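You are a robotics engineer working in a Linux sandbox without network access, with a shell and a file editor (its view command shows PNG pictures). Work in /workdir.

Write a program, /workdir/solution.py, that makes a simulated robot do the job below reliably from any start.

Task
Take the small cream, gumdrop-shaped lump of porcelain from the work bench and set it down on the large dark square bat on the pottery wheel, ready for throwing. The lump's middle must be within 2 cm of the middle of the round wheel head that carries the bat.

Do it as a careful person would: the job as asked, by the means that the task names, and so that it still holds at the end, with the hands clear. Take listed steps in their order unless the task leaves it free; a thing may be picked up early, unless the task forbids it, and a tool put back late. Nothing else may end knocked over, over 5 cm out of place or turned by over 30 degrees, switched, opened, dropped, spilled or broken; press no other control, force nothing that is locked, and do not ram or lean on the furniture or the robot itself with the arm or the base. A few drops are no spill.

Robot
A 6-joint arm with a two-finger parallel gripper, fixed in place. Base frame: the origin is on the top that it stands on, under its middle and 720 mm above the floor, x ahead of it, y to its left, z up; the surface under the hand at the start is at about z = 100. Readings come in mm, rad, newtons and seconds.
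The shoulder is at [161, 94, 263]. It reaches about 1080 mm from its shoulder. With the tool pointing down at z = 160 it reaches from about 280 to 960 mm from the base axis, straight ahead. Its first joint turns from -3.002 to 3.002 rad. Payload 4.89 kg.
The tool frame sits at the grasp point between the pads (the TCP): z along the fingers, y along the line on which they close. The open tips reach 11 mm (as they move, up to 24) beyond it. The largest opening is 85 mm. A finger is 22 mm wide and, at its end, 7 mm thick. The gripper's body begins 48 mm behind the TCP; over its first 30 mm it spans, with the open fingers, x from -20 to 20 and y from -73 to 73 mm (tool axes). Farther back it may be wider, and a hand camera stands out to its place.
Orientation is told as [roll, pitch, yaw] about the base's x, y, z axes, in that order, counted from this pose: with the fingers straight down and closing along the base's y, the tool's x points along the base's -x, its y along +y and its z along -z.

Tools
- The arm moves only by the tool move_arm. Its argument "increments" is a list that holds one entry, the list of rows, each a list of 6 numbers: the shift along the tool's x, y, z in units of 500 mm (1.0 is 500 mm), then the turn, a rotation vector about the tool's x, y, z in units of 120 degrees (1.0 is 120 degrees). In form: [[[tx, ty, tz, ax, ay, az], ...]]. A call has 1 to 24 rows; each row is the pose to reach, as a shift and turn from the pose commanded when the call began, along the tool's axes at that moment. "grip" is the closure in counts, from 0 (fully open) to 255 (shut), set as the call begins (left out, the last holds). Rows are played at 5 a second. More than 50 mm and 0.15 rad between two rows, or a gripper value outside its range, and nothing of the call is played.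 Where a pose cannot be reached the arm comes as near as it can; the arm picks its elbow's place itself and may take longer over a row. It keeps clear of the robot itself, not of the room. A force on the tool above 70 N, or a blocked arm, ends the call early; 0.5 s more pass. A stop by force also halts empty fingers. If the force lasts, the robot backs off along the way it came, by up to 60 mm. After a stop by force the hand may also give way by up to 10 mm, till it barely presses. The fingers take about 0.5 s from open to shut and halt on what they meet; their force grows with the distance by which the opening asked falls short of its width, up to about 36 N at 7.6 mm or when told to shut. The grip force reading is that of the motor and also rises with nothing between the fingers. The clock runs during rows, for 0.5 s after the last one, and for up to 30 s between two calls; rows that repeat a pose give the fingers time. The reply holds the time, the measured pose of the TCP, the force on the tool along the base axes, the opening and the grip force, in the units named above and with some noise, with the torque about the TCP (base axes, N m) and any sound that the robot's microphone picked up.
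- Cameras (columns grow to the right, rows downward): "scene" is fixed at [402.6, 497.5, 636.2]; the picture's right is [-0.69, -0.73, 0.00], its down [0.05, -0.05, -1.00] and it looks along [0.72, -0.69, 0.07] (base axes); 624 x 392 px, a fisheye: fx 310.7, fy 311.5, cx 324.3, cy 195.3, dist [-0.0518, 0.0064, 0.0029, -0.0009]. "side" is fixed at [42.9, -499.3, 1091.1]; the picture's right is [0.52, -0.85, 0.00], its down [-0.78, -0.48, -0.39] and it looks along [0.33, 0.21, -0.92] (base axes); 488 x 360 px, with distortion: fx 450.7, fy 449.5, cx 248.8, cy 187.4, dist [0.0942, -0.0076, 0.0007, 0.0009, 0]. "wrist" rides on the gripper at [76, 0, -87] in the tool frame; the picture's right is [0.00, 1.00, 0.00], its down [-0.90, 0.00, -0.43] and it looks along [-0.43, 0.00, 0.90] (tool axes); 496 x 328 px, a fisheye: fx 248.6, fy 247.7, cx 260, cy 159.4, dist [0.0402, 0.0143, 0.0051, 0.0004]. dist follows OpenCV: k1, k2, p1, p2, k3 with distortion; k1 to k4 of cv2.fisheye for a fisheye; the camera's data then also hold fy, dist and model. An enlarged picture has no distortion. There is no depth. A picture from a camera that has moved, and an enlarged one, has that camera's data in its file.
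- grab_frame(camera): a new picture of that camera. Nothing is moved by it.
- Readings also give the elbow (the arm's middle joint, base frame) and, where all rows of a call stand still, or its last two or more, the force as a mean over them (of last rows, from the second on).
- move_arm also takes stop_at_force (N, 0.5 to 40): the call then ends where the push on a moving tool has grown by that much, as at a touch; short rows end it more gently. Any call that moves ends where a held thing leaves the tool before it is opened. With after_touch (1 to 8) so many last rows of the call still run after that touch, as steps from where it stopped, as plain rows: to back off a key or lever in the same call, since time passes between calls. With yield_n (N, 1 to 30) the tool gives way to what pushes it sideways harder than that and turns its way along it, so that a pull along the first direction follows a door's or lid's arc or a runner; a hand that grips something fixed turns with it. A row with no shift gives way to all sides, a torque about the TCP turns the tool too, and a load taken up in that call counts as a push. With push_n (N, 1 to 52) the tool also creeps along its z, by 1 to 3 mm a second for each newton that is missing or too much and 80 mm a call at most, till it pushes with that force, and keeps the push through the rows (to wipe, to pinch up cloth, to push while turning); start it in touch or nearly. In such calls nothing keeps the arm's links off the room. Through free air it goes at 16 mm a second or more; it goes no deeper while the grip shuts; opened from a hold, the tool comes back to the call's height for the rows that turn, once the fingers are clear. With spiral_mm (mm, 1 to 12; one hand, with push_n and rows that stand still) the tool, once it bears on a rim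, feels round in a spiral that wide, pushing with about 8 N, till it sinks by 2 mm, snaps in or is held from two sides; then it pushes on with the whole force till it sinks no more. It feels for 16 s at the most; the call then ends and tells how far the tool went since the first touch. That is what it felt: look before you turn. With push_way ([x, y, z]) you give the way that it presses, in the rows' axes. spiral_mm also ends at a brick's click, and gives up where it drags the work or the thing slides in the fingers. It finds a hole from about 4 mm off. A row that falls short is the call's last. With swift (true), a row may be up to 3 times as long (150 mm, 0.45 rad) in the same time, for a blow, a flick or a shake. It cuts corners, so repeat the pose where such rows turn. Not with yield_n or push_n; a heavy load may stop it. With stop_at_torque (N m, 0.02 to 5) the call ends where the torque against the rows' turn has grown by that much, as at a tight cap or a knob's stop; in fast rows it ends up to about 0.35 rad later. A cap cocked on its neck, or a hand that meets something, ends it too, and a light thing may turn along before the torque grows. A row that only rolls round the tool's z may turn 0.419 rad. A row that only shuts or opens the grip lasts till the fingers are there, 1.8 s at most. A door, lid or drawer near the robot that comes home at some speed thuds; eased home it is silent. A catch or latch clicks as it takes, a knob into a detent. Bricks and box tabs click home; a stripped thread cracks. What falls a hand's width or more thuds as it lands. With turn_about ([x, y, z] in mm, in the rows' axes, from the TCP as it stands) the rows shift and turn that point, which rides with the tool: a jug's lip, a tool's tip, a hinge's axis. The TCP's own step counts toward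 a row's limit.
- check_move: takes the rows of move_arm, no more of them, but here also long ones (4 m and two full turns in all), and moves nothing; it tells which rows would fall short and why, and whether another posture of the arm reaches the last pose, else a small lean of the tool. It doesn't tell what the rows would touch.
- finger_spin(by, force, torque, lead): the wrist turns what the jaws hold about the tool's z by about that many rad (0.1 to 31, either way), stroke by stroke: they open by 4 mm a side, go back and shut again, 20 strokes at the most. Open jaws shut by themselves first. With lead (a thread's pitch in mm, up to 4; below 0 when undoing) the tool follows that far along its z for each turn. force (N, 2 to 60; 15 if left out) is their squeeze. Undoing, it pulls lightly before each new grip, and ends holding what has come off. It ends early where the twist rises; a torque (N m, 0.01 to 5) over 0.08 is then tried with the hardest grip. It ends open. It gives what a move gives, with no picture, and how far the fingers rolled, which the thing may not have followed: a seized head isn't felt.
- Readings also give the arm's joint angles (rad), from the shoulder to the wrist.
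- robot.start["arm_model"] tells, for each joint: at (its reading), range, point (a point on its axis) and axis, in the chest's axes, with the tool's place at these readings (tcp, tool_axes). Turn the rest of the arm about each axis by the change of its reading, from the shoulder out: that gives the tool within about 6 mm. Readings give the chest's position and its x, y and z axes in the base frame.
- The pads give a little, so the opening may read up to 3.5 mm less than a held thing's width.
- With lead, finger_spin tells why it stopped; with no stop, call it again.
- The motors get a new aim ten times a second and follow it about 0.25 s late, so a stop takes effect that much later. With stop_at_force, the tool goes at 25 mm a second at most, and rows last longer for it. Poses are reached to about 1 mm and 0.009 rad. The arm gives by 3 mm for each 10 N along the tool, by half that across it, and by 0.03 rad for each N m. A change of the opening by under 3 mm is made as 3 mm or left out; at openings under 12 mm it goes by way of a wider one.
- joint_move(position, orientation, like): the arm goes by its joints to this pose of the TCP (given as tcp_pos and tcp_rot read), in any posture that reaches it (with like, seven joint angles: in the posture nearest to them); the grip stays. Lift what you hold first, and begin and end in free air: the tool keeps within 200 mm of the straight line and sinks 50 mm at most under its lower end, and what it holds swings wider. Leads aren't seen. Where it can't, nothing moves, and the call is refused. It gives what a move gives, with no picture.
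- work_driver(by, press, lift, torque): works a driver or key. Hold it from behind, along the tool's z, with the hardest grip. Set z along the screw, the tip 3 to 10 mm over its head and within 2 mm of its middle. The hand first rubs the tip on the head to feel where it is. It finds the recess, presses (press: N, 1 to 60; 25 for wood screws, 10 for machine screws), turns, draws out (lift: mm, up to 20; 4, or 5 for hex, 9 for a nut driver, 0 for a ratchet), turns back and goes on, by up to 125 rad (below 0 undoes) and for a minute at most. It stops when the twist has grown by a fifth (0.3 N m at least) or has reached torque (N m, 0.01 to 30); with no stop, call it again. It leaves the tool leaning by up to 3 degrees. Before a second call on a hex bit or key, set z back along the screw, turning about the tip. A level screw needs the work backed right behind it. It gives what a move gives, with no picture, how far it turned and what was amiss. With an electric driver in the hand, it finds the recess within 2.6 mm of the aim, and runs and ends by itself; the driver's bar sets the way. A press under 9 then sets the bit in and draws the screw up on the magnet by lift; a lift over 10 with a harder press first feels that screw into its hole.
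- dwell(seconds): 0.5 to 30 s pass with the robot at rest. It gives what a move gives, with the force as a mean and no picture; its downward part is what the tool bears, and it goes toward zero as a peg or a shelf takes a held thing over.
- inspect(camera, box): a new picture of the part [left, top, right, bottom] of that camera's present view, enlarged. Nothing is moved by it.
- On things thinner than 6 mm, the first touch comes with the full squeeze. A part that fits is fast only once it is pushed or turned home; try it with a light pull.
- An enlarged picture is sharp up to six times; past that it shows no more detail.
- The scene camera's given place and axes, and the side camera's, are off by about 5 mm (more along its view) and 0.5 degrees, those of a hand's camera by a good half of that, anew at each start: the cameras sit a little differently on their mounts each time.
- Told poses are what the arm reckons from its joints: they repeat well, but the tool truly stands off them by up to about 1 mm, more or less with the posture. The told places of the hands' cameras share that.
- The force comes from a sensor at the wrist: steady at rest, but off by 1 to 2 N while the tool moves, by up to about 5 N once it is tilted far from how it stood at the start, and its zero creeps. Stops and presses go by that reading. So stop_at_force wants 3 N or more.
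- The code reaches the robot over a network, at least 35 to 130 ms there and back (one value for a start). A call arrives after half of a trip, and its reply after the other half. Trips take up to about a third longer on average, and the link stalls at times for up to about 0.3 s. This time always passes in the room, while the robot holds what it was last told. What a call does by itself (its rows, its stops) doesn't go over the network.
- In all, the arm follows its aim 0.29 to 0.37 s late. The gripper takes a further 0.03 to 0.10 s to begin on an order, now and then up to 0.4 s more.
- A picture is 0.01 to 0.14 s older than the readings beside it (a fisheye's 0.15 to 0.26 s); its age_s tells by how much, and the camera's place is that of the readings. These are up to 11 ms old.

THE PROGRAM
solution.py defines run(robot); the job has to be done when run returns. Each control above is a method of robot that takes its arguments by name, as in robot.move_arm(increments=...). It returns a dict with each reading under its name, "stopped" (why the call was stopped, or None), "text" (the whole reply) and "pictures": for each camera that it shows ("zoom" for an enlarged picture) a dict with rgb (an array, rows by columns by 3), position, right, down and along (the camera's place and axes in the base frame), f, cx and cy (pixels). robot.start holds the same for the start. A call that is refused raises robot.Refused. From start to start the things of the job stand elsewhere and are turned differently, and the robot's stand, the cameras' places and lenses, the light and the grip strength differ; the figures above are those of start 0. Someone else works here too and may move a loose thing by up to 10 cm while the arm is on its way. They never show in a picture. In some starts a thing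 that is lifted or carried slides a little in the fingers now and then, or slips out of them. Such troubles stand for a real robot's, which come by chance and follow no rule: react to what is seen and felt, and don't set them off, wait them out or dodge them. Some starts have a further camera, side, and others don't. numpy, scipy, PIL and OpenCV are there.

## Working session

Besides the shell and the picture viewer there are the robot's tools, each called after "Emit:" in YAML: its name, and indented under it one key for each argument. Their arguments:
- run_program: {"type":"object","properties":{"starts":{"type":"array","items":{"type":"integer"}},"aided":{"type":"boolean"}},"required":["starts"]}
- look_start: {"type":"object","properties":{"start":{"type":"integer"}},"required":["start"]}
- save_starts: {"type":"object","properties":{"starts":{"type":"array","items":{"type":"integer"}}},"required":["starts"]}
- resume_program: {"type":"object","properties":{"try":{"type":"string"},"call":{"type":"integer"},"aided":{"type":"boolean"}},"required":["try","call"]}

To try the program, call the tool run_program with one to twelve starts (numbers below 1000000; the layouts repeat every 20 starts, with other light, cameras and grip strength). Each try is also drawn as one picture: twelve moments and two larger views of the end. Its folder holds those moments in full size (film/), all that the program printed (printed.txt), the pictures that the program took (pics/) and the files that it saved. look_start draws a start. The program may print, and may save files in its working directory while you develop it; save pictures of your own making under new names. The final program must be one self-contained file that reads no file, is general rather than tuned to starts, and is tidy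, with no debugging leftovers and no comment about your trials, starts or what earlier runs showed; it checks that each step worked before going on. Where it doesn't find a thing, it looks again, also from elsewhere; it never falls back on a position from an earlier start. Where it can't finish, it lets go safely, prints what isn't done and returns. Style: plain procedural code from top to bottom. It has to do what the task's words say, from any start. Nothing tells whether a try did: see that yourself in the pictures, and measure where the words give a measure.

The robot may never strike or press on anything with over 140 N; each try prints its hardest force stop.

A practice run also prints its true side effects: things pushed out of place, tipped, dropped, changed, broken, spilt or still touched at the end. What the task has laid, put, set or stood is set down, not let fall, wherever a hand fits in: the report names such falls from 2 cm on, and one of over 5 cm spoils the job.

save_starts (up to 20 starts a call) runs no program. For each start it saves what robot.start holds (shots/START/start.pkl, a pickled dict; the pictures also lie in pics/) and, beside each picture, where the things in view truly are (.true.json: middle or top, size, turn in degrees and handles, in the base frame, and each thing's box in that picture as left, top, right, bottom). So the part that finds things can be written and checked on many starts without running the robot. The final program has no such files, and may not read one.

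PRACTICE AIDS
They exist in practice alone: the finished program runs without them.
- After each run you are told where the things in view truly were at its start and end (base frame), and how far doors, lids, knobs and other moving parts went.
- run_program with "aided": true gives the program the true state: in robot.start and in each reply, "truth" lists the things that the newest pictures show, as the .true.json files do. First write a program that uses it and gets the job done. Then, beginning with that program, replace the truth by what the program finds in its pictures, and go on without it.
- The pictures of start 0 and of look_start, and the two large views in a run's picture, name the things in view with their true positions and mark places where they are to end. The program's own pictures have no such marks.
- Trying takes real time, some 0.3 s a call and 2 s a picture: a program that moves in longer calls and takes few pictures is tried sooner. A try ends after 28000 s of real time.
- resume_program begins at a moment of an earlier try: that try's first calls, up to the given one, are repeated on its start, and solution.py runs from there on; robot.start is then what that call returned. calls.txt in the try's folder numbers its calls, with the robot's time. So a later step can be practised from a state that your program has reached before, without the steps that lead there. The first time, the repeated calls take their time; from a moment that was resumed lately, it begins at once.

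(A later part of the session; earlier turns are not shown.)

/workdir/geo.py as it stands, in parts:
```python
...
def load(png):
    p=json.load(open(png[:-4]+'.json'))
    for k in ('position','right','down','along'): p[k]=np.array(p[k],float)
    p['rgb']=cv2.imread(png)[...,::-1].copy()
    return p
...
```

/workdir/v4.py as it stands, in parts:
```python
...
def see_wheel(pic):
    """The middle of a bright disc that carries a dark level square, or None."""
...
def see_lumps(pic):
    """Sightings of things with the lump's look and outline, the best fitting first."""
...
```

Emit:
run_program:
  starts: [2042,2050,2051,2052,2053,2054,2055,2056,2057,2058,2059]

```text
start 2042: the program ran to its end; ended at 175 s after 104 calls; force stops 0; side effects: none; picture: runs/019_start2042/film.png
truly, at the start (base frame, mm): small porcelain lump middle [241.0, -520.0, 30.0]; wheel head top [711.0, -509.0, 173.0], turned 180.0 degrees; water pail middle [458.0, -228.0, 187.0], turned -180.0 degrees
truly, at the end (base frame, mm): small porcelain lump middle [710.0, -508.0, 212.0]; wheel head top [711.0, -509.0, 173.0], turned -180.0 degrees; square bat middle [711.0, -509.0, 178.0], turned -154.0 degrees; wheel head middle [711.0, -509.0, 164.0], turned to 0.0 degrees (shut 0.0, open 360.0); wheel speed knob middle [665.0, -222.0, 116.0], turned to 0.0 degrees (shut 0.0, open 200.0); wheel direction switch middle [747.0, -203.0, 108.0], turned to 14.0 degrees (shut 14.0, open -14.0); water pail middle [458.0, -228.0, 187.0], turned -180.0 degrees; wheel power switch middle [806.0, -188.0, 108.0], turned to 14.0 degrees (shut 14.0, open -14.0)
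truly, parts that move: wheel head turns from 0 (shut) to 360 (open) degrees: -0 at the start, -0 to -0 on the way, 0 at the end; wheel speed knob turns from 0 (shut) to 200 (open) degrees: 0 at the start, 0 to 0 on the way, 0 at the end; wheel direction switch turns from 14 (shut) to -14 (open) degrees: 14 at the start, 14 to 14 on the way, 14 at the end; wheel power switch turns from 14 (shut) to -14 (open) degrees: 14 at the start, 14 to 14 on the way, 14 at the end; clay scale tare button slides from 0 (shut) to 2 (open) mm: -0 at the start, -0 to -0 on the way, -0 at the end
Done: the lump stands on the bat, 2 mm from the wheel's middle.

start 2050: the program ran to its end; ended at 161 s after 100 calls; force stops 0; side effects: none; picture: runs/019_start2050/film.png
truly, at the start (base frame, mm): small porcelain lump middle [241.0, -520.0, 30.0]; wheel head top [711.0, -509.0, 173.0], turned 180.0 degrees; water pail middle [458.0, -228.0, 187.0], turned -180.0 degrees; pottery wheel plug middle [250.0, -713.0, 70.0], turned -180.0 degrees
truly, at the end (base frame, mm): small porcelain lump middle [711.0, -508.0, 212.0]; wheel head top [711.0, -509.0, 173.0], turned -180.0 degrees; square bat middle [711.0, -509.0, 178.0], turned -154.0 degrees; wheel head middle [711.0, -509.0, 164.0], turned to 0.0 degrees (shut 0.0, open 360.0); wheel speed knob middle [665.0, -222.0, 116.0], turned to 0.0 degrees (shut 0.0, open 200.0); wheel direction switch middle [747.0, -203.0, 108.0], turned to 14.0 degrees (shut 14.0, open -14.0); water pail middle [458.0, -228.0, 187.0], turned -180.0 degrees; wheel power switch middle [806.0, -188.0, 108.0], turned to 14.0 degrees (shut 14.0, open -14.0)
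truly, parts that move: wheel head turns from 0 (shut) to 360 (open) degrees: -0 at the start, -0 to -0 on the way, 0 at the end; wheel speed knob turns from 0 (shut) to 200 (open) degrees: 0 at the start, 0 to 0 on the way, 0 at the end; wheel direction switch turns from 14 (shut) to -14 (open) degrees: 14 at the start, 14 to 14 on the way, 14 at the end; wheel power switch turns from 14 (shut) to -14 (open) degrees: 14 at the start, 14 to 14 on the way, 14 at the end
Done: the lump stands on the bat, 1 mm from the wheel's middle.

start 2051: the program ran to its end; ended at 166 s after 98 calls; force stops 0; side effects: none; picture: runs/019_start2051/film.png
truly, at the start (base frame, mm): small porcelain lump middle [191.0, -520.0, 30.0]; wheel head top [661.0, -509.0, 173.0], turned 180.0 degrees; water pail middle [408.0, -228.0, 187.0], turned -180.0 degrees; wheel speed knob middle [615.0, -222.0, 116.0], turned to 0.0 degrees (shut 0.0, open 200.0); square bat middle [661.0, -509.0, 178.0], turned -154.0 degrees; wheel head middle [661.0, -509.0, 164.0], turned to -0.0 degrees (shut 0.0, open 360.0); wheel direction switch middle [697.0, -203.0, 108.0], turned to 14.0 degrees (shut 14.0, open -14.0)
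truly, at the end (base frame, mm): small porcelain lump middle [661.0, -509.0, 212.0]; wheel head top [661.0, -509.0, 173.0], turned -180.0 degrees; square bat middle [661.0, -509.0, 178.0], turned -154.0 degrees; wheel head middle [661.0, -509.0, 164.0], turned to 0.0 degrees (shut 0.0, open 360.0); wheel speed knob middle [615.0, -222.0, 116.0], turned to 0.0 degrees (shut 0.0, open 200.0); wheel direction switch middle [697.0, -203.0, 108.0], turned to 14.0 degrees (shut 14.0, open -14.0); water pail middle [408.0, -228.0, 187.0], turned -180.0 degrees; wheel power switch middle [756.0, -188.0, 108.0], turned to 14.0 degrees (shut 14.0, open -14.0)
truly, parts that move: wheel speed knob turns from 0 (shut) to 200 (open) degrees: 0 at the start, 0 to 0 on the way, 0 at the end; wheel head turns from 0 (shut) to 360 (open) degrees: -0 at the start, -0 to -0 on the way, 0 at the end; wheel direction switch turns from 14 (shut) to -14 (open) degrees: 14 at the start, 14 to 14 on the way, 14 at the end; wheel power switch turns from 14 (shut) to -14 (open) degrees: 14 at the start, 14 to 14 on the way, 14 at the end; clay scale tare button slides from 0 (shut) to 2 (open) mm: -0 at the start, -0 to -0 on the way, -0 at the end
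Done: the lump stands on the bat, 0 mm from the wheel's middle.

start 2052: the program ran to its end; ended at 164 s after 100 calls; force stops 0; side effects: none; picture: runs/019_start2052/film.png
truly, at the start (base frame, mm): small porcelain lump middle [241.0, -520.0, 30.0]; wheel head top [711.0, -509.0, 173.0], turned 180.0 degrees; water pail middle [458.0, -228.0, 187.0], turned -180.0 degrees; wheel speed knob middle [665.0, -222.0, 116.0], turned to 0.0 degrees (shut 0.0, open 200.0); square bat middle [711.0, -509.0, 178.0], turned -154.0 degrees; wheel head middle [711.0, -509.0, 164.0], turned to -0.0 degrees (shut 0.0, open 360.0)
truly, at the end (base frame, mm): small porcelain lump middle [710.0, -509.0, 212.0]; wheel head top [711.0, -509.0, 173.0], turned -180.0 degrees; square bat middle [711.0, -509.0, 178.0], turned -154.0 degrees; wheel head middle [711.0, -509.0, 164.0], turned to 0.0 degrees (shut 0.0, open 360.0); wheel speed knob middle [665.0, -222.0, 116.0], turned to 0.0 degrees (shut 0.0, open 200.0); wheel direction switch middle [747.0, -203.0, 108.0], turned to 14.0 degrees (shut 14.0, open -14.0); water pail middle [458.0, -228.0, 187.0], turned -180.0 degrees; wheel power switch middle [806.0, -188.0, 108.0], turned to 14.0 degrees (shut 14.0, open -14.0)
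truly, parts that move: wheel speed knob turns from 0 (shut) to 200 (open) degrees: 0 at the start, 0 to 0 on the way, 0 at the end; wheel head turns from 0 (shut) to 360 (open) degrees: -0 at the start, -0 to -0 on the way, 0 at the end; wheel direction switch turns from 14 (shut) to -14 (open) degrees: 14 at the start, 14 to 14 on the way, 14 at the end; wheel power switch turns from 14 (shut) to -14 (open) degrees: 14 at the start, 14 to 14 on the way, 14 at the end; clay scale tare button slides from 0 (shut) to 2 (open) mm: -0 at the start, -0 to -0 on the way, -0 at the end
Done: the lump stands on the bat, 2 mm from the wheel's middle.

start 2053: the program ran to its end; ended at 165 s after 98 calls; force stops 0; side effects: none; picture: runs/019_start2053/film.png
truly, at the start (base frame, mm): small porcelain lump middle [241.0, -520.0, 30.0]; wheel head top [711.0, -509.0, 173.0], turned 180.0 degrees; water pail middle [458.0, -228.0, 187.0], turned -180.0 degrees; wheel speed knob middle [665.0, -222.0, 116.0], turned to 0.0 degrees (shut 0.0, open 200.0)
truly, at the end (base frame, mm): small porcelain lump middle [712.0, -507.0, 212.0]; wheel head top [711.0, -509.0, 173.0], turned -180.0 degrees; square bat middle [711.0, -509.0, 178.0], turned -155.0 degrees; wheel head middle [711.0, -509.0, 164.0], turned to 0.0 degrees (shut 0.0, open 360.0); wheel speed knob middle [665.0, -222.0, 116.0], turned to 0.0 degrees (shut 0.0, open 200.0); wheel direction switch middle [747.0, -203.0, 108.0], turned to 14.0 degrees (shut 14.0, open -14.0); water pail middle [458.0, -228.0, 187.0], turned -180.0 degrees; wheel power switch middle [806.0, -188.0, 108.0], turned to 14.0 degrees (shut 14.0, open -14.0)
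truly, parts that move: wheel speed knob turns from 0 (shut) to 200 (open) degrees: 0 at the start, 0 to 0 on the way, 0 at the end; wheel direction switch turns from 14 (shut) to -14 (open) degrees: 14 at the start, 14 to 14 on the way, 14 at the end; wheel power switch turns from 14 (shut) to -14 (open) degrees: 14 at the start, 14 to 14 on the way, 14 at the end; wheel head turns from 0 (shut) to 360 (open) degrees: -0 at the start, -0 to -0 on the way, 0 at the end; clay scale tare button slides from 0 (shut) to 2 (open) mm: -0 at the start, -0 to -0 on the way, -0 at the end
Done: the lump stands on the bat, 2 mm from the wheel's middle.

start 2054: the program ran to its end; ended at 169 s after 99 calls; force stops 0; side effects: none; picture: runs/019_start2054/film.png
truly, at the start (base frame, mm): small porcelain lump middle [241.0, -520.0, 30.0]; wheel head top [711.0, -509.0, 173.0], turned 180.0 degrees; pottery wheel plug middle [250.0, -713.0, 70.0], turned -180.0 degrees; water pail middle [458.0, -228.0, 187.0], turned -180.0 degrees
truly, at the end (base frame, mm): small porcelain lump middle [712.0, -509.0, 212.0]; wheel head top [711.0, -509.0, 173.0], turned -180.0 degrees; square bat middle [711.0, -509.0, 178.0], turned -154.0 degrees; wheel head middle [711.0, -509.0, 164.0], turned to 0.0 degrees (shut 0.0, open 360.0); wheel speed knob middle [665.0, -222.0, 116.0], turned to 0.0 degrees (shut 0.0, open 200.0); wheel direction switch middle [747.0, -203.0, 108.0], turned to 14.0 degrees (shut 14.0, open -14.0); water pail middle [458.0, -228.0, 187.0], turned -180.0 degrees; wheel power switch middle [806.0, -188.0, 108.0], turned to 14.0 degrees (shut 14.0, open -14.0)
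truly, parts that move: wheel head turns from 0 (shut) to 360 (open) degrees: -0 at the start, -0 to -0 on the way, 0 at the end; wheel speed knob turns from 0 (shut) to 200 (open) degrees: 0 at the start, 0 to 0 on the way, 0 at the end; wheel direction switch turns from 14 (shut) to -14 (open) degrees: 14 at the start, 14 to 14 on the way, 14 at the end; wheel power switch turns from 14 (shut) to -14 (open) degrees: 14 at the start, 14 to 14 on the way, 14 at the end
Done: the lump stands on the bat, 0 mm from the wheel's middle.

start 2055: the program ran to its end; ended at 160 s after 99 calls; force stops 0; side effects: none; picture: runs/019_start2055/film.png
truly, at the start (base frame, mm): small porcelain lump middle [241.0, -520.0, 30.0]; wheel head top [711.0, -509.0, 173.0], turned 180.0 degrees; water pail middle [458.0, -228.0, 187.0], turned -180.0 degrees
truly, at the end (base frame, mm): small porcelain lump middle [711.0, -508.0, 212.0]; wheel head top [711.0, -509.0, 173.0], turned -180.0 degrees; square bat middle [711.0, -509.0, 178.0], turned -154.0 degrees; wheel head middle [711.0, -509.0, 164.0], turned to 0.0 degrees (shut 0.0, open 360.0); wheel speed knob middle [665.0, -222.0, 116.0], turned to 0.0 degrees (shut 0.0, open 200.0); wheel direction switch middle [747.0, -203.0, 108.0], turned to 14.0 degrees (shut 14.0, open -14.0); water pail middle [458.0, -228.0, 187.0], turned -180.0 degrees; wheel power switch middle [806.0, -188.0, 108.0], turned to 14.0 degrees (shut 14.0, open -14.0)
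truly, parts that move: wheel head turns from 0 (shut) to 360 (open) degrees: -0 at the start, -0 to -0 on the way, 0 at the end; wheel speed knob turns from 0 (shut) to 200 (open) degrees: 0 at the start, 0 to 0 on the way, 0 at the end; wheel direction switch turns from 14 (shut) to -14 (open) degrees: 14 at the start, 14 to 14 on the way, 14 at the end; wheel power switch turns from 14 (shut) to -14 (open) degrees: 14 at the start, 14 to 14 on the way, 14 at the end; clay scale tare button slides from 0 (shut) to 2 (open) mm: -0 at the start, -0 to -0 on the way, -0 at the end
Done: the lump stands on the bat, 1 mm from the wheel's middle.

start 2056: the program ran to its end; ended at 157 s after 98 calls; force stops 0; side effects: none; picture: runs/019_start2056/film.png
truly, at the start (base frame, mm): small porcelain lump middle [241.0, -520.0, 30.0]; wheel head top [711.0, -509.0, 173.0], turned 180.0 degrees; water pail middle [458.0, -228.0, 187.0], turned -180.0 degrees
truly, at the end (base frame, mm): small porcelain lump middle [712.0, -507.0, 212.0]; wheel head top [711.0, -509.0, 173.0], turned -180.0 degrees; square bat middle [711.0, -509.0, 178.0], turned -154.0 degrees; wheel head middle [711.0, -509.0, 164.0], turned to 0.0 degrees (shut 0.0, open 360.0); wheel speed knob middle [665.0, -222.0, 116.0], turned to 0.0 degrees (shut 0.0, open 200.0); wheel direction switch middle [747.0, -203.0, 108.0], turned to 14.0 degrees (shut 14.0, open -14.0); water pail middle [458.0, -228.0, 187.0], turned -180.0 degrees; wheel power switch middle [806.0, -188.0, 108.0], turned to 14.0 degrees (shut 14.0, open -14.0)
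truly, parts that move: wheel head turns from 0 (shut) to 360 (open) degrees: -0 at the start, -0 to -0 on the way, 0 at the end; wheel speed knob turns from 0 (shut) to 200 (open) degrees: 0 at the start, 0 to 0 on the way, 0 at the end; wheel direction switch turns from 14 (shut) to -14 (open) degrees: 14 at the start, 14 to 14 on the way, 14 at the end; wheel power switch turns from 14 (shut) to -14 (open) degrees: 14 at the start, 14 to 14 on the way, 14 at the end; clay scale tare button slides from 0 (shut) to 2 (open) mm: -0 at the start, -0 to -0 on the way, -0 at the end
Done: the lump stands on the bat, 1 mm from the wheel's middle.

start 2057: the program ran to its end; ended at 163 s after 99 calls; force stops 0; side effects: none; picture: runs/019_start2057/film.png
truly, at the start (base frame, mm): small porcelain lump middle [241.0, -520.0, 30.0]; wheel head top [711.0, -509.0, 173.0], turned 180.0 degrees; water pail middle [458.0, -228.0, 187.0], turned -180.0 degrees
truly, at the end (base frame, mm): small porcelain lump middle [710.0, -507.0, 212.0]; wheel head top [711.0, -509.0, 173.0], turned -180.0 degrees; square bat middle [711.0, -509.0, 178.0], turned -154.0 degrees; wheel head middle [711.0, -509.0, 164.0], turned to 0.0 degrees (shut 0.0, open 360.0); wheel speed knob middle [665.0, -222.0, 116.0], turned to 0.0 degrees (shut 0.0, open 200.0); wheel direction switch middle [747.0, -203.0, 108.0], turned to 14.0 degrees (shut 14.0, open -14.0); water pail middle [458.0, -228.0, 187.0], turned -180.0 degrees; wheel power switch middle [806.0, -188.0, 108.0], turned to 14.0 degrees (shut 14.0, open -14.0)
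truly, parts that move: wheel head turns from 0 (shut) to 360 (open) degrees: -0 at the start, -0 to -0 on the way, 0 at the end; wheel speed knob turns from 0 (shut) to 200 (open) degrees: 0 at the start, 0 to 0 on the way, 0 at the end; wheel direction switch turns from 14 (shut) to -14 (open) degrees: 14 at the start, 14 to 14 on the way, 14 at the end; wheel power switch turns from 14 (shut) to -14 (open) degrees: 14 at the start, 14 to 14 on the way, 14 at the end; clay scale tare button slides from 0 (shut) to 2 (open) mm: -0 at the start, -0 to -0 on the way, -0 at the end
Done: the lump stands on the bat, 1 mm from the wheel's middle.

start 2058: the program ran to its end; ended at 155 s after 97 calls; force stops 0; side effects: none; picture: runs/019_start2058/film.png
truly, at the start (base frame, mm): small porcelain lump middle [241.0, -520.0, 30.0]; wheel head top [711.0, -509.0, 173.0], turned 180.0 degrees; water pail middle [458.0, -228.0, 187.0], turned -180.0 degrees; wheel speed knob middle [665.0, -222.0, 116.0], turned to 0.0 degrees (shut 0.0, open 200.0); wheel direction switch middle [747.0, -203.0, 108.0], turned to 14.0 degrees (shut 14.0, open -14.0)
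truly, at the end (base frame, mm): small porcelain lump middle [711.0, -509.0, 212.0]; square bat middle [711.0, -509.0, 178.0], turned -154.0 degrees; wheel head middle [711.0, -509.0, 164.0], turned to 0.0 degrees (shut 0.0, open 360.0); wheel speed knob middle [665.0, -222.0, 116.0], turned to 0.0 degrees (shut 0.0, open 200.0); wheel direction switch middle [747.0, -203.0, 108.0], turned to 14.0 degrees (shut 14.0, open -14.0); water pail middle [458.0, -228.0, 187.0], turned -180.0 degrees; wheel power switch middle [806.0, -188.0, 108.0], turned to 14.0 degrees (shut 14.0, open -14.0)
truly, parts that move: wheel speed knob turns from 0 (shut) to 200 (open) degrees: 0 at the start, 0 to 0 on the way, 0 at the end; wheel direction switch turns from 14 (shut) to -14 (open) degrees: 14 at the start, 14 to 14 on the way, 14 at the end; wheel power switch turns from 14 (shut) to -14 (open) degrees: 14 at the start, 14 to 14 on the way, 14 at the end; wheel head turns from 0 (shut) to 360 (open) degrees: -0 at the start, -0 to -0 on the way, -0 at the end; clay scale tare button slides from 0 (shut) to 2 (open) mm: -0 at the start, -0 to -0 on the way, -0 at the end; wheel head turns from 0 (shut) to 360 (open) degrees: -0 at the start, -0 to -0 on the way, 0 at the end
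Done: the lump stands on the bat, 1 mm from the wheel's middle.

start 2059: the program ran to its end; ended at 160 s after 98 calls; force stops 0; side effects: none; picture: runs/019_start2059/film.png
truly, at the start (base frame, mm): small porcelain lump middle [241.0, -520.0, 30.0]; wheel head top [711.0, -509.0, 173.0], turned 180.0 degrees; water pail middle [458.0, -228.0, 187.0], turned -180.0 degrees; pottery wheel plug middle [250.0, -713.0, 70.0], turned -180.0 degrees
truly, at the end (base frame, mm): small porcelain lump middle [711.0, -508.0, 212.0]; wheel head top [711.0, -509.0, 173.0], turned -180.0 degrees; square bat middle [711.0, -509.0, 178.0], turned -154.0 degrees; wheel head middle [711.0, -509.0, 164.0], turned to 0.0 degrees (shut 0.0, open 360.0); wheel speed knob middle [665.0, -222.0, 116.0], turned to 0.0 degrees (shut 0.0, open 200.0); wheel direction switch middle [747.0, -203.0, 108.0], turned to 14.0 degrees (shut 14.0, open -14.0); water pail middle [458.0, -228.0, 187.0], turned -180.0 degrees; wheel power switch middle [806.0, -188.0, 108.0], turned to 14.0 degrees (shut 14.0, open -14.0)
truly, parts that move: wheel head turns from 0 (shut) to 360 (open) degrees: -0 at the start, -0 to -0 on the way, 0 at the end; wheel speed knob turns from 0 (shut) to 200 (open) degrees: 0 at the start, 0 to 0 on the way, 0 at the end; wheel direction switch turns from 14 (shut) to -14 (open) degrees: 14 at the start, 14 to 14 on the way, 14 at the end; wheel power switch turns from 14 (shut) to -14 (open) degrees: 14 at the start, 14 to 14 on the way, 14 at the end; clay scale tare button slides from 0 (shut) to 2 (open) mm: -0 at the start, -0 to -0 on the way, -0 at the end
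Done: the lump stands on the bat, 1 mm from the wheel's middle.
```

Emit:
run_program:
  starts: [31400,58221,104762,219983,333344,402785,517306,648127,730948,815569,902670,987651]

```text
start 31400: the program ran to its end; ended at 163 s after 104 calls; force stops 0; side effects: none; picture: runs/020_start31400/film.png
truly, at the start (base frame, mm): small porcelain lump middle [191.0, -520.0, 30.0]; wheel head top [661.0, -509.0, 173.0], turned 180.0 degrees; water pail middle [408.0, -228.0, 187.0], turned -180.0 degrees; wheel speed knob middle [615.0, -222.0, 116.0], turned to 0.0 degrees (shut 0.0, open 200.0); wheel direction switch middle [697.0, -203.0, 108.0], turned to 14.0 degrees (shut 14.0, open -14.0); wheel power switch middle [756.0, -188.0, 108.0], turned to 14.0 degrees (shut 14.0, open -14.0)
truly, at the end (base frame, mm): small porcelain lump middle [661.0, -507.0, 212.0]; wheel head top [661.0, -509.0, 173.0], turned -180.0 degrees; square bat middle [661.0, -509.0, 178.0], turned -154.0 degrees; wheel head middle [661.0, -509.0, 164.0], turned to 0.0 degrees (shut 0.0, open 360.0); wheel speed knob middle [615.0, -222.0, 116.0], turned to 0.0 degrees (shut 0.0, open 200.0); wheel direction switch middle [697.0, -203.0, 108.0], turned to 14.0 degrees (shut 14.0, open -14.0); water pail middle [408.0, -228.0, 187.0], turned -180.0 degrees; wheel power switch middle [756.0, -188.0, 108.0], turned to 14.0 degrees (shut 14.0, open -14.0)
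truly, parts that move: wheel speed knob turns from 0 (shut) to 200 (open) degrees: 0 at the start, 0 to 0 on the way, 0 at the end; wheel direction switch turns from 14 (shut) to -14 (open) degrees: 14 at the start, 14 to 14 on the way, 14 at the end; wheel power switch turns from 14 (shut) to -14 (open) degrees: 14 at the start, 14 to 14 on the way, 14 at the end; wheel head turns from 0 (shut) to 360 (open) degrees: -0 at the start, -0 to -0 on the way, 0 at the end; clay scale tare button slides from 0 (shut) to 2 (open) mm: -0 at the start, -0 to -0 on the way, -0 at the end
Done: the lump stands on the bat, 1 mm from the wheel's middle.

start 58221: the program ran to its end; ended at 160 s after 98 calls; force stops 0; side effects: none; picture: runs/020_start58221/film.png
truly, at the start (base frame, mm): small porcelain lump middle [191.0, -520.0, 30.0]; wheel head top [661.0, -509.0, 173.0], turned 180.0 degrees; water pail middle [408.0, -228.0, 187.0], turned -180.0 degrees; wheel speed knob middle [615.0, -222.0, 116.0], turned to 0.0 degrees (shut 0.0, open 200.0); wheel direction switch middle [697.0, -203.0, 108.0], turned to 14.0 degrees (shut 14.0, open -14.0); square bat middle [661.0, -509.0, 178.0], turned -154.0 degrees; wheel head middle [661.0, -509.0, 164.0], turned to -0.0 degrees (shut 0.0, open 360.0)
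truly, at the end (base frame, mm): small porcelain lump middle [661.0, -508.0, 212.0]; wheel head top [661.0, -509.0, 173.0], turned 180.0 degrees; square bat middle [661.0, -509.0, 178.0], turned -155.0 degrees; wheel head middle [661.0, -509.0, 164.0], turned to -0.0 degrees (shut 0.0, open 360.0); wheel speed knob middle [615.0, -222.0, 116.0], turned to 0.0 degrees (shut 0.0, open 200.0); wheel direction switch middle [697.0, -203.0, 108.0], turned to 14.0 degrees (shut 14.0, open -14.0); water pail middle [408.0, -228.0, 187.0], turned -180.0 degrees; wheel power switch middle [756.0, -188.0, 108.0], turned to 14.0 degrees (shut 14.0, open -14.0)
truly, parts that move: wheel speed knob turns from 0 (shut) to 200 (open) degrees: 0 at the start, 0 to 0 on the way, 0 at the end; wheel direction switch turns from 14 (shut) to -14 (open) degrees: 14 at the start, 14 to 14 on the way, 14 at the end; wheel head turns from 0 (shut) to 360 (open) degrees: -0 at the start, -0 to -0 on the way, -0 at the end; wheel power switch turns from 14 (shut) to -14 (open) degrees: 14 at the start, 14 to 14 on the way, 14 at the end; clay scale tare button slides from 0 (shut) to 2 (open) mm: -0 at the start, -0 to -0 on the way, -0 at the end
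Done: the lump stands on the bat, 1 mm from the wheel's middle.

start 104762: the program ran to its end; ended at 161 s after 100 calls; force stops 0; side effects: none; picture: runs/020_start104762/film.png
truly, at the start (base frame, mm): small porcelain lump middle [241.0, -520.0, 30.0]; wheel head top [711.0, -509.0, 173.0], turned 180.0 degrees; water pail middle [458.0, -228.0, 187.0], turned -180.0 degrees; pottery wheel plug middle [250.0, -713.0, 70.0], turned -180.0 degrees
truly, at the end (base frame, mm): small porcelain lump middle [712.0, -507.0, 212.0]; wheel head top [711.0, -509.0, 173.0], turned -180.0 degrees; square bat middle [711.0, -509.0, 178.0], turned -154.0 degrees; wheel head middle [711.0, -509.0, 164.0], turned to 0.0 degrees (shut 0.0, open 360.0); wheel speed knob middle [665.0, -222.0, 116.0], turned to 0.0 degrees (shut 0.0, open 200.0); wheel direction switch middle [747.0, -203.0, 108.0], turned to 14.0 degrees (shut 14.0, open -14.0); wheel power switch middle [806.0, -188.0, 108.0], turned to 14.0 degrees (shut 14.0, open -14.0); water pail middle [458.0, -228.0, 187.0], turned -180.0 degrees
truly, parts that move: wheel head turns from 0 (shut) to 360 (open) degrees: -0 at the start, -0 to -0 on the way, 0 at the end; wheel speed knob turns from 0 (shut) to 200 (open) degrees: 0 at the start, 0 to 0 on the way, 0 at the end; wheel direction switch turns from 14 (shut) to -14 (open) degrees: 14 at the start, 14 to 14 on the way, 14 at the end; wheel power switch turns from 14 (shut) to -14 (open) degrees: 14 at the start, 14 to 14 on the way, 14 at the end; clay scale tare button slides from 0 (shut) to 2 (open) mm: -0 at the start, -0 to -0 on the way, -0 at the end
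Done: the lump stands on the bat, 1 mm from the wheel's middle.

start 219983: the program ran to its end; ended at 170 s after 104 calls; force stops 0; side effects: none; picture: runs/020_start219983/film.png
truly, at the start (base frame, mm): small porcelain lump middle [241.0, -520.0, 30.0]; wheel head top [711.0, -509.0, 173.0], turned 180.0 degrees; water pail middle [458.0, -228.0, 187.0], turned -180.0 degrees
truly, at the end (base frame, mm): small porcelain lump middle [710.0, -508.0, 212.0]; wheel head top [711.0, -509.0, 173.0], turned -180.0 degrees; square bat middle [711.0, -509.0, 178.0], turned -154.0 degrees; wheel head middle [711.0, -509.0, 164.0], turned to 0.0 degrees (shut 0.0, open 360.0); wheel speed knob middle [665.0, -222.0, 116.0], turned to 0.0 degrees (shut 0.0, open 200.0); wheel direction switch middle [747.0, -203.0, 108.0], turned to 14.0 degrees (shut 14.0, open -14.0); water pail middle [458.0, -228.0, 187.0], turned -180.0 degrees; wheel power switch middle [806.0, -188.0, 108.0], turned to 14.0 degrees (shut 14.0, open -14.0)
truly, parts that move: wheel head turns from 0 (shut) to 360 (open) degrees: -0 at the start, -0 to -0 on the way, 0 at the end; wheel speed knob turns from 0 (shut) to 200 (open) degrees: 0 at the start, 0 to 0 on the way, 0 at the end; wheel direction switch turns from 14 (shut) to -14 (open) degrees: 14 at the start, 14 to 14 on the way, 14 at the end; wheel power switch turns from 14 (shut) to -14 (open) degrees: 14 at the start, 14 to 14 on the way, 14 at the end; clay scale tare button slides from 0 (shut) to 2 (open) mm: -0 at the start, -0 to -0 on the way, -0 at the end
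Done: the lump stands on the bat, 1 mm from the wheel's middle.

start 333344: the program ran to its end; ended at 476 s after 281 calls; force stops 0; side effects: none; picture: runs/020_start333344/film.png
truly, at the start (base frame, mm): small porcelain lump middle [241.0, -520.0, 30.0]; wheel head top [711.0, -509.0, 173.0], turned 180.0 degrees; water pail middle [458.0, -228.0, 187.0], turned -180.0 degrees; wheel speed knob middle [665.0, -222.0, 116.0], turned to 0.0 degrees (shut 0.0, open 200.0); wheel direction switch middle [747.0, -203.0, 108.0], turned to 14.0 degrees (shut 14.0, open -14.0); wheel power switch middle [806.0, -188.0, 108.0], turned to 14.0 degrees (shut 14.0, open -14.0)
truly, at the end (base frame, mm): small porcelain lump middle [711.0, -509.0, 212.0]; square bat middle [711.0, -509.0, 178.0], turned -155.0 degrees; wheel head middle [711.0, -509.0, 164.0], turned to -0.0 degrees (shut 0.0, open 360.0); wheel speed knob middle [665.0, -222.0, 116.0], turned to 0.0 degrees (shut 0.0, open 200.0); wheel direction switch middle [747.0, -203.0, 108.0], turned to 14.0 degrees (shut 14.0, open -14.0); water pail middle [458.0, -228.0, 187.0], turned -180.0 degrees; wheel power switch middle [806.0, -188.0, 108.0], turned to 14.0 degrees (shut 14.0, open -14.0)
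truly, parts that move: wheel speed knob turns from 0 (shut) to 200 (open) degrees: 0 at the start, 0 to 0 on the way, 0 at the end; wheel direction switch turns from 14 (shut) to -14 (open) degrees: 14 at the start, 14 to 14 on the way, 14 at the end; wheel power switch turns from 14 (shut) to -14 (open) degrees: 14 at the start, 14 to 14 on the way, 14 at the end; wheel head turns from 0 (shut) to 360 (open) degrees: -0 at the start, -0 to -0 on the way, -0 at the end; clay scale tare button slides from 0 (shut) to 2 (open) mm: -0 at the start, -0 to -0 on the way, -0 at the end; wheel head turns from 0 (shut) to 360 (open) degrees: -0 at the start, -0 to -0 on the way, -0 at the end
Done: the lump stands on the bat, 0 mm from the wheel's middle.

start 402785: the program ran to its end; ended at 172 s after 107 calls; force stops 0; side effects: none; picture: runs/020_start402785/film.png
truly, at the start (base frame, mm): small porcelain lump middle [241.0, -520.0, 30.0]; wheel head top [711.0, -509.0, 173.0], turned 180.0 degrees; water pail middle [458.0, -228.0, 187.0], turned -180.0 degrees; wheel speed knob middle [665.0, -222.0, 116.0], turned to 0.0 degrees (shut 0.0, open 200.0); wheel direction switch middle [747.0, -203.0, 108.0], turned to 14.0 degrees (shut 14.0, open -14.0)
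truly, at the end (base frame, mm): small porcelain lump middle [711.0, -508.0, 212.0]; wheel head top [711.0, -509.0, 173.0], turned -180.0 degrees; square bat middle [711.0, -509.0, 178.0], turned -154.0 degrees; wheel head middle [711.0, -509.0, 164.0], turned to 0.0 degrees (shut 0.0, open 360.0); wheel speed knob middle [665.0, -222.0, 116.0], turned to 0.0 degrees (shut 0.0, open 200.0); wheel direction switch middle [747.0, -203.0, 108.0], turned to 14.0 degrees (shut 14.0, open -14.0); water pail middle [458.0, -228.0, 187.0], turned -180.0 degrees; wheel power switch middle [806.0, -188.0, 108.0], turned to 14.0 degrees (shut 14.0, open -14.0)
truly, parts that move: wheel speed knob turns from 0 (shut) to 200 (open) degrees: 0 at the start, 0 to 0 on the way, 0 at the end; wheel direction switch turns from 14 (shut) to -14 (open) degrees: 14 at the start, 14 to 14 on the way, 14 at the end; wheel power switch turns from 14 (shut) to -14 (open) degrees: 14 at the start, 14 to 14 on the way, 14 at the end; wheel head turns from 0 (shut) to 360 (open) degrees: -0 at the start, -0 to -0 on the way, 0 at the end; clay scale tare button slides from 0 (shut) to 2 (open) mm: -0 at the start, -0 to -0 on the way, -0 at the end
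Done: the lump stands on the bat, 1 mm from the wheel's middle.

start 517306: the program ran to its end; ended at 162 s after 97 calls; force stops 0; side effects: none; picture: runs/020_start517306/film.png
truly, at the start (base frame, mm): small porcelain lump middle [241.0, -520.0, 30.0]; wheel head top [711.0, -509.0, 173.0], turned 180.0 degrees; pottery wheel plug middle [250.0, -713.0, 70.0], turned -180.0 degrees; clay scale middle [54.0, -650.0, 9.0], turned 180.0 degrees; clay scale tare button middle [-1.0, -564.0, 19.0], slid to -0.0 (shut 0.0, open 2.0)
truly, at the end (base frame, mm): small porcelain lump middle [710.0, -508.0, 212.0]; wheel head top [711.0, -509.0, 173.0], turned -180.0 degrees; square bat middle [711.0, -509.0, 178.0], turned -154.0 degrees; wheel head middle [711.0, -509.0, 164.0], turned to 0.0 degrees (shut 0.0, open 360.0); wheel speed knob middle [665.0, -222.0, 116.0], turned to 0.0 degrees (shut 0.0, open 200.0); wheel direction switch middle [747.0, -203.0, 108.0], turned to 14.0 degrees (shut 14.0, open -14.0); water pail middle [458.0, -228.0, 187.0], turned -180.0 degrees; wheel power switch middle [806.0, -188.0, 108.0], turned to 14.0 degrees (shut 14.0, open -14.0)
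truly, parts that move: clay scale tare button slides from 0 (shut) to 2 (open) mm: -0 at the start, -0 to -0 on the way, -0 at the end; wheel head turns from 0 (shut) to 360 (open) degrees: -0 at the start, -0 to -0 on the way, 0 at the end; wheel speed knob turns from 0 (shut) to 200 (open) degrees: 0 at the start, 0 to 0 on the way, 0 at the end; wheel direction switch turns from 14 (shut) to -14 (open) degrees: 14 at the start, 14 to 14 on the way, 14 at the end; wheel power switch turns from 14 (shut) to -14 (open) degrees: 14 at the start, 14 to 14 on the way, 14 at the end
Done: the lump stands on the bat, 1 mm from the wheel's middle.

start 648127: the program ran to its end; ended at 163 s after 98 calls; force stops 0; side effects: none; picture: runs/020_start648127/film.png
truly, at the start (base frame, mm): small porcelain lump middle [241.0, -520.0, 30.0]; wheel head top [710.0, -509.0, 173.0], turned 180.0 degrees; water pail middle [458.0, -229.0, 187.0], turned 180.0 degrees; wheel speed knob middle [665.0, -222.0, 116.0], turned to 0.0 degrees (shut 0.0, open 200.0); wheel direction switch middle [747.0, -203.0, 108.0], turned to 14.0 degrees (shut 14.0, open -14.0)
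truly, at the end (base frame, mm): small porcelain lump middle [711.0, -508.0, 212.0]; wheel head top [710.0, -509.0, 173.0], turned 180.0 degrees; square bat middle [710.0, -509.0, 178.0], turned -155.0 degrees; wheel head middle [710.0, -509.0, 164.0], turned to 0.0 degrees (shut 0.0, open 360.0); wheel speed knob middle [665.0, -222.0, 116.0], turned to 0.0 degrees (shut 0.0, open 200.0); wheel direction switch middle [747.0, -203.0, 108.0], turned to 14.0 degrees (shut 14.0, open -14.0); water pail middle [458.0, -229.0, 187.0], turned 180.0 degrees; wheel power switch middle [806.0, -188.0, 108.0], turned to 14.0 degrees (shut 14.0, open -14.0)
truly, parts that move: wheel speed knob turns from 0 (shut) to 200 (open) degrees: 0 at the start, 0 to 0 on the way, 0 at the end; wheel direction switch turns from 14 (shut) to -14 (open) degrees: 14 at the start, 14 to 14 on the way, 14 at the end; wheel head turns from 0 (shut) to 360 (open) degrees: -0 at the start, -0 to -0 on the way, 0 at the end; wheel power switch turns from 14 (shut) to -14 (open) degrees: 14 at the start, 14 to 14 on the way, 14 at the end; clay scale tare button slides from 0 (shut) to 2 (open) mm: -0 at the start, -0 to -0 on the way, -0 at the end
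Done: the lump stands on the bat, 1 mm from the wheel's middle.

start 730948: the program ran to its end; ended at 159 s after 98 calls; force stops 0; side effects: none; picture: runs/020_start730948/film.png
truly, at the start (base frame, mm): small porcelain lump middle [241.0, -520.0, 30.0]; wheel head top [710.0, -509.0, 173.0], turned 180.0 degrees; water pail middle [458.0, -229.0, 187.0], turned 180.0 degrees; wheel speed knob middle [665.0, -222.0, 116.0], turned to 0.0 degrees (shut 0.0, open 200.0); wheel direction switch middle [747.0, -203.0, 108.0], turned to 14.0 degrees (shut 14.0, open -14.0); square bat middle [710.0, -509.0, 178.0], turned -155.0 degrees; wheel power switch middle [806.0, -188.0, 108.0], turned to 14.0 degrees (shut 14.0, open -14.0)
truly, at the end (base frame, mm): small porcelain lump middle [710.0, -507.0, 212.0]; wheel head top [710.0, -509.0, 173.0], turned 180.0 degrees; square bat middle [710.0, -509.0, 178.0], turned -155.0 degrees; wheel head middle [710.0, -509.0, 164.0], turned to 0.0 degrees (shut 0.0, open 360.0); wheel speed knob middle [665.0, -222.0, 116.0], turned to 0.0 degrees (shut 0.0, open 200.0); wheel direction switch middle [747.0, -203.0, 108.0], turned to 14.0 degrees (shut 14.0, open -14.0); water pail middle [458.0, -229.0, 187.0], turned 180.0 degrees; wheel power switch middle [806.0, -188.0, 108.0], turned to 14.0 degrees (shut 14.0, open -14.0)
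truly, parts that move: wheel speed knob turns from 0 (shut) to 200 (open) degrees: 0 at the start, 0 to 0 on the way, 0 at the end; wheel direction switch turns from 14 (shut) to -14 (open) degrees: 14 at the start, 14 to 14 on the way, 14 at the end; wheel power switch turns from 14 (shut) to -14 (open) degrees: 14 at the start, 14 to 14 on the way, 14 at the end; wheel head turns from 0 (shut) to 360 (open) degrees: -0 at the start, -0 to -0 on the way, 0 at the end; clay scale tare button slides from 0 (shut) to 2 (open) mm: -0 at the start, -0 to -0 on the way, -0 at the end
Done: the lump stands on the bat, 2 mm from the wheel's middle.

start 815569: the program ran to its end; ended at 168 s after 98 calls; force stops 0; side effects: none; picture: runs/020_start815569/film.png
truly, at the start (base frame, mm): small porcelain lump middle [241.0, -520.0, 30.0]; wheel head top [710.0, -509.0, 173.0], turned 180.0 degrees; water pail middle [458.0, -229.0, 187.0], turned 180.0 degrees; wheel speed knob middle [665.0, -222.0, 116.0], turned to 0.0 degrees (shut 0.0, open 200.0); wheel direction switch middle [747.0, -203.0, 108.0], turned to 14.0 degrees (shut 14.0, open -14.0); wheel power switch middle [806.0, -188.0, 108.0], turned to 14.0 degrees (shut 14.0, open -14.0); square bat middle [710.0, -509.0, 178.0], turned -155.0 degrees; wheel head middle [710.0, -509.0, 164.0], turned to -0.0 degrees (shut 0.0, open 360.0)
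truly, at the end (base frame, mm): small porcelain lump middle [710.0, -508.0, 212.0]; wheel head top [710.0, -509.0, 173.0], turned 180.0 degrees; square bat middle [710.0, -509.0, 178.0], turned -155.0 degrees; wheel head middle [710.0, -509.0, 164.0], turned to 0.0 degrees (shut 0.0, open 360.0); wheel speed knob middle [665.0, -222.0, 116.0], turned to 0.0 degrees (shut 0.0, open 200.0); wheel direction switch middle [747.0, -203.0, 108.0], turned to 14.0 degrees (shut 14.0, open -14.0); water pail middle [458.0, -229.0, 187.0], turned 180.0 degrees; wheel power switch middle [806.0, -188.0, 108.0], turned to 14.0 degrees (shut 14.0, open -14.0)
truly, parts that move: wheel speed knob turns from 0 (shut) to 200 (open) degrees: 0 at the start, 0 to 0 on the way, 0 at the end; wheel direction switch turns from 14 (shut) to -14 (open) degrees: 14 at the start, 14 to 14 on the way, 14 at the end; wheel power switch turns from 14 (shut) to -14 (open) degrees: 14 at the start, 14 to 14 on the way, 14 at the end; wheel head turns from 0 (shut) to 360 (open) degrees: -0 at the start, -0 to -0 on the way, 0 at the end; clay scale tare button slides from 0 (shut) to 2 (open) mm: -0 at the start, -0 to -0 on the way, -0 at the end
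Done: the lump stands on the bat, 2 mm from the wheel's middle.

start 902670: the program ran to its end; ended at 159 s after 98 calls; force stops 0; side effects: none; picture: runs/020_start902670/film.png
truly, at the start (base frame, mm): small porcelain lump middle [241.0, -520.0, 30.0]; wheel head top [711.0, -509.0, 173.0], turned 180.0 degrees; water pail middle [458.0, -228.0, 187.0], turned -180.0 degrees; wheel speed knob middle [665.0, -222.0, 116.0], turned to 0.0 degrees (shut 0.0, open 200.0); wheel direction switch middle [747.0, -203.0, 108.0], turned to 14.0 degrees (shut 14.0, open -14.0)
truly, at the end (base frame, mm): small porcelain lump middle [711.0, -508.0, 212.0]; square bat middle [710.0, -509.0, 178.0], turned -155.0 degrees; wheel head middle [711.0, -509.0, 164.0], turned to 0.0 degrees (shut 0.0, open 360.0); wheel speed knob middle [665.0, -222.0, 116.0], turned to 0.0 degrees (shut 0.0, open 200.0); wheel direction switch middle [747.0, -203.0, 108.0], turned to 14.0 degrees (shut 14.0, open -14.0); water pail middle [458.0, -228.0, 187.0], turned -180.0 degrees; wheel power switch middle [806.0, -188.0, 108.0], turned to 14.0 degrees (shut 14.0, open -14.0)
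truly, parts that move: wheel speed knob turns from 0 (shut) to 200 (open) degrees: 0 at the start, 0 to 0 on the way, 0 at the end; wheel direction switch turns from 14 (shut) to -14 (open) degrees: 14 at the start, 14 to 14 on the way, 14 at the end; wheel head turns from 0 (shut) to 360 (open) degrees: -0 at the start, -0 to -0 on the way, 0 at the end; wheel power switch turns from 14 (shut) to -14 (open) degrees: 14 at the start, 14 to 14 on the way, 14 at the end; wheel head turns from 0 (shut) to 360 (open) degrees: 0 at the start, 0 to 0 on the way, 0 at the end
Done: the lump stands on the bat, 1 mm from the wheel's middle.

start 987651: the program ran to its end; ended at 157 s after 97 calls; force stops 0; side effects: none; picture: runs/020_start987651/film.png
truly, at the start (base frame, mm): small porcelain lump middle [191.0, -520.0, 30.0]; wheel head top [660.0, -509.0, 173.0], turned 180.0 degrees; water pail middle [408.0, -229.0, 187.0], turned 180.0 degrees; wheel speed knob middle [615.0, -222.0, 116.0], turned to 0.0 degrees (shut 0.0, open 200.0); wheel direction switch middle [697.0, -203.0, 108.0], turned to 14.0 degrees (shut 14.0, open -14.0); square bat middle [660.0, -509.0, 178.0], turned -155.0 degrees; wheel power switch middle [756.0, -188.0, 108.0], turned to 14.0 degrees (shut 14.0, open -14.0); wheel head middle [660.0, -509.0, 164.0], turned to -0.0 degrees (shut 0.0, open 360.0)
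truly, at the end (base frame, mm): small porcelain lump middle [660.0, -509.0, 212.0]; wheel head top [660.0, -509.0, 173.0], turned 180.0 degrees; square bat middle [660.0, -509.0, 178.0], turned -155.0 degrees; wheel head middle [660.0, -509.0, 164.0], turned to 0.0 degrees (shut 0.0, open 360.0); wheel speed knob middle [615.0, -222.0, 116.0], turned to 0.0 degrees (shut 0.0, open 200.0); wheel direction switch middle [697.0, -203.0, 108.0], turned to 14.0 degrees (shut 14.0, open -14.0); water pail middle [408.0, -229.0, 187.0], turned 180.0 degrees; wheel power switch middle [756.0, -188.0, 108.0], turned to 14.0 degrees (shut 14.0, open -14.0)
truly, parts that move: wheel speed knob turns from 0 (shut) to 200 (open) degrees: 0 at the start, 0 to 0 on the way, 0 at the end; wheel direction switch turns from 14 (shut) to -14 (open) degrees: 14 at the start, 14 to 14 on the way, 14 at the end; wheel power switch turns from 14 (shut) to -14 (open) degrees: 14 at the start, 14 to 14 on the way, 14 at the end; wheel head turns from 0 (shut) to 360 (open) degrees: -0 at the start, -0 to -0 on the way, 0 at the end; clay scale tare button slides from 0 (shut) to 2 (open) mm: -0 at the start, -0 to -0 on the way, -0 at the end
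Done: the lump stands on the bat, 1 mm from the wheel's middle.
```

View /workdir/runs/019_start2042/film.png

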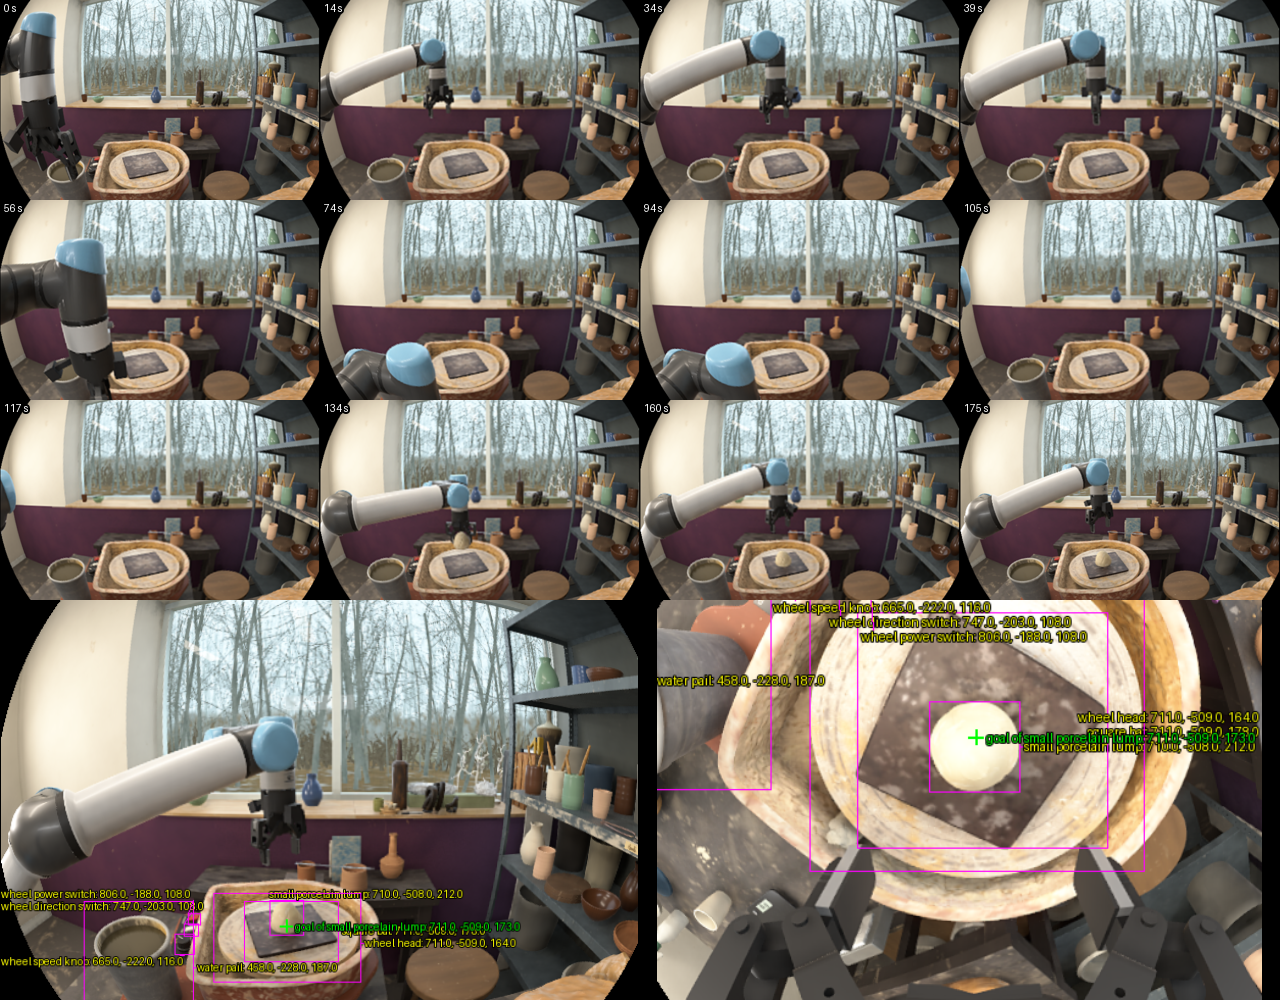

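```bash
cd /workdir && head -5 runs/020_start333344/calls.txt | cut -c1-200; grep -n "grip" runs/020_start333344/calls.txt | cut -c1-140 | head -30; cat > t27.py <<'E'
import glob,sys
from v4 import *
from geo import load
for f in sorted(glob.glob(sys.argv[1]+'/pics/*.png')):
    p=load(f); w=see_wheel(p)
    print(f.split('/')[-1][:-4],np.round(p['position']).astype(int).tolist(),'W',None if w is None else w.round().astype(int).tolist(),[(np.round(s['place']).astype(int).tolist(),'U' if s['upright'] else 'L',round(float(s['misfit']),2)) for s in see_lumps(p)])
E
python t27.py runs/020_start333344
```

```text
1 1.1 s move_arm
2 2.2 s dwell
3 3.3 s dwell
4 3.3 s grab_frame
5 4.4 s dwell
000_scene [401, -650, 633] W [713, -497, 170] [([247, -514, 39], 'U', 0.68)]
000_side [254, -577, 1123] W [707, -514, 180] [([237, -527, 62], 'U', 0.64)]
000_wrist [523, -114, 461] W None []
004_wrist [523, -114, 461] W None []
006_side [254, -577, 1123] W [707, -514, 180] [([237, -526, 62], 'U', 0.58)]
014_wrist [730, -362, 547] W [712, -510, 169] []
022_wrist [576, -582, 536] W [711, -509, 168] []
025_wrist [576, -582, 536] W [711, -509, 168] []
027_side [254, -577, 1123] W None [([237, -526, 61], 'U', 0.61)]
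034_wrist [168, -558, 467] W None [([240, -522, 34], 'U', 0.75)]
042_wrist [307, -496, 467] W None [([242, -520, 33], 'U', 0.62)]
050_wrist [310, -489, 301] W None [([242, -520, 31], 'U', 0.6)]
058_wrist [171, -553, 301] W None [([239, -522, 30], 'U', 0.74)]
072_wrist [164, -523, 152] W None [([238, -521, 27], 'U', 0.32)]
098_wrist [164, -522, 345] W None [([235, -536, 38], 'L', 0.48)]
104_wrist [164, -567, 468] W None [([235, -537, 42], 'L', 0.58)]
111_wrist [304, -507, 468] W None [([239, -537, 38], 'L', 0.4)]
120_wrist [306, -507, 307] W None [([239, -537, 32], 'L', 0.36)]
127_wrist [167, -568, 307] W None [([235, -538, 36], 'L', 0.49)]
141_wrist [304, -531, 158] W None [([239, -537, 31], 'L', 0.4)]
172_wrist [197, -431, 245] W None [([227, -491, 29], 'L', 0.42)]
178_wrist [157, -523, 467] W None [([226, -493, 39], 'L', 0.42)]
185_wrist [296, -460, 467] W None [([229, -492, 37], 'L', 0.73)]
192_wrist [296, -461, 306] W None [([228, -492, 34], 'L', 0.47)]
199_wrist [158, -526, 305] W None [([225, -493, 36], 'L', 0.41)]
211_wrist [174, -376, 80] W None [([227, -493, 32], 'L', 0.48)]
241_wrist [269, -588, 222] W None [([231, -501, 28], 'U', 0.65)]
248_wrist [161, -534, 467] W None [([230, -503, 34], 'U', 0.72)]
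255_wrist [300, -471, 466] W None [([233, -503, 31], 'U', 0.89)]
263_wrist [300, -472, 300] W None [([233, -502, 31], 'U', 0.81)]
269_wrist [162, -536, 300] W None [([230, -504, 31], 'U', 0.56)]
281_wrist [155, -503, 151] W None [([229, -503, 28], 'U', 0.53)]
311_wrist [634, -509, 419] W None [([709, -510, 212], 'U', 0.64)]
316_wrist [664, -572, 467] W [710, -509, 169] [([710, -511, 211], 'U', 0.5)]
323_wrist [752, -449, 468] W [711, -510, 169] [([712, -509, 213], 'U', 0.62)]
```

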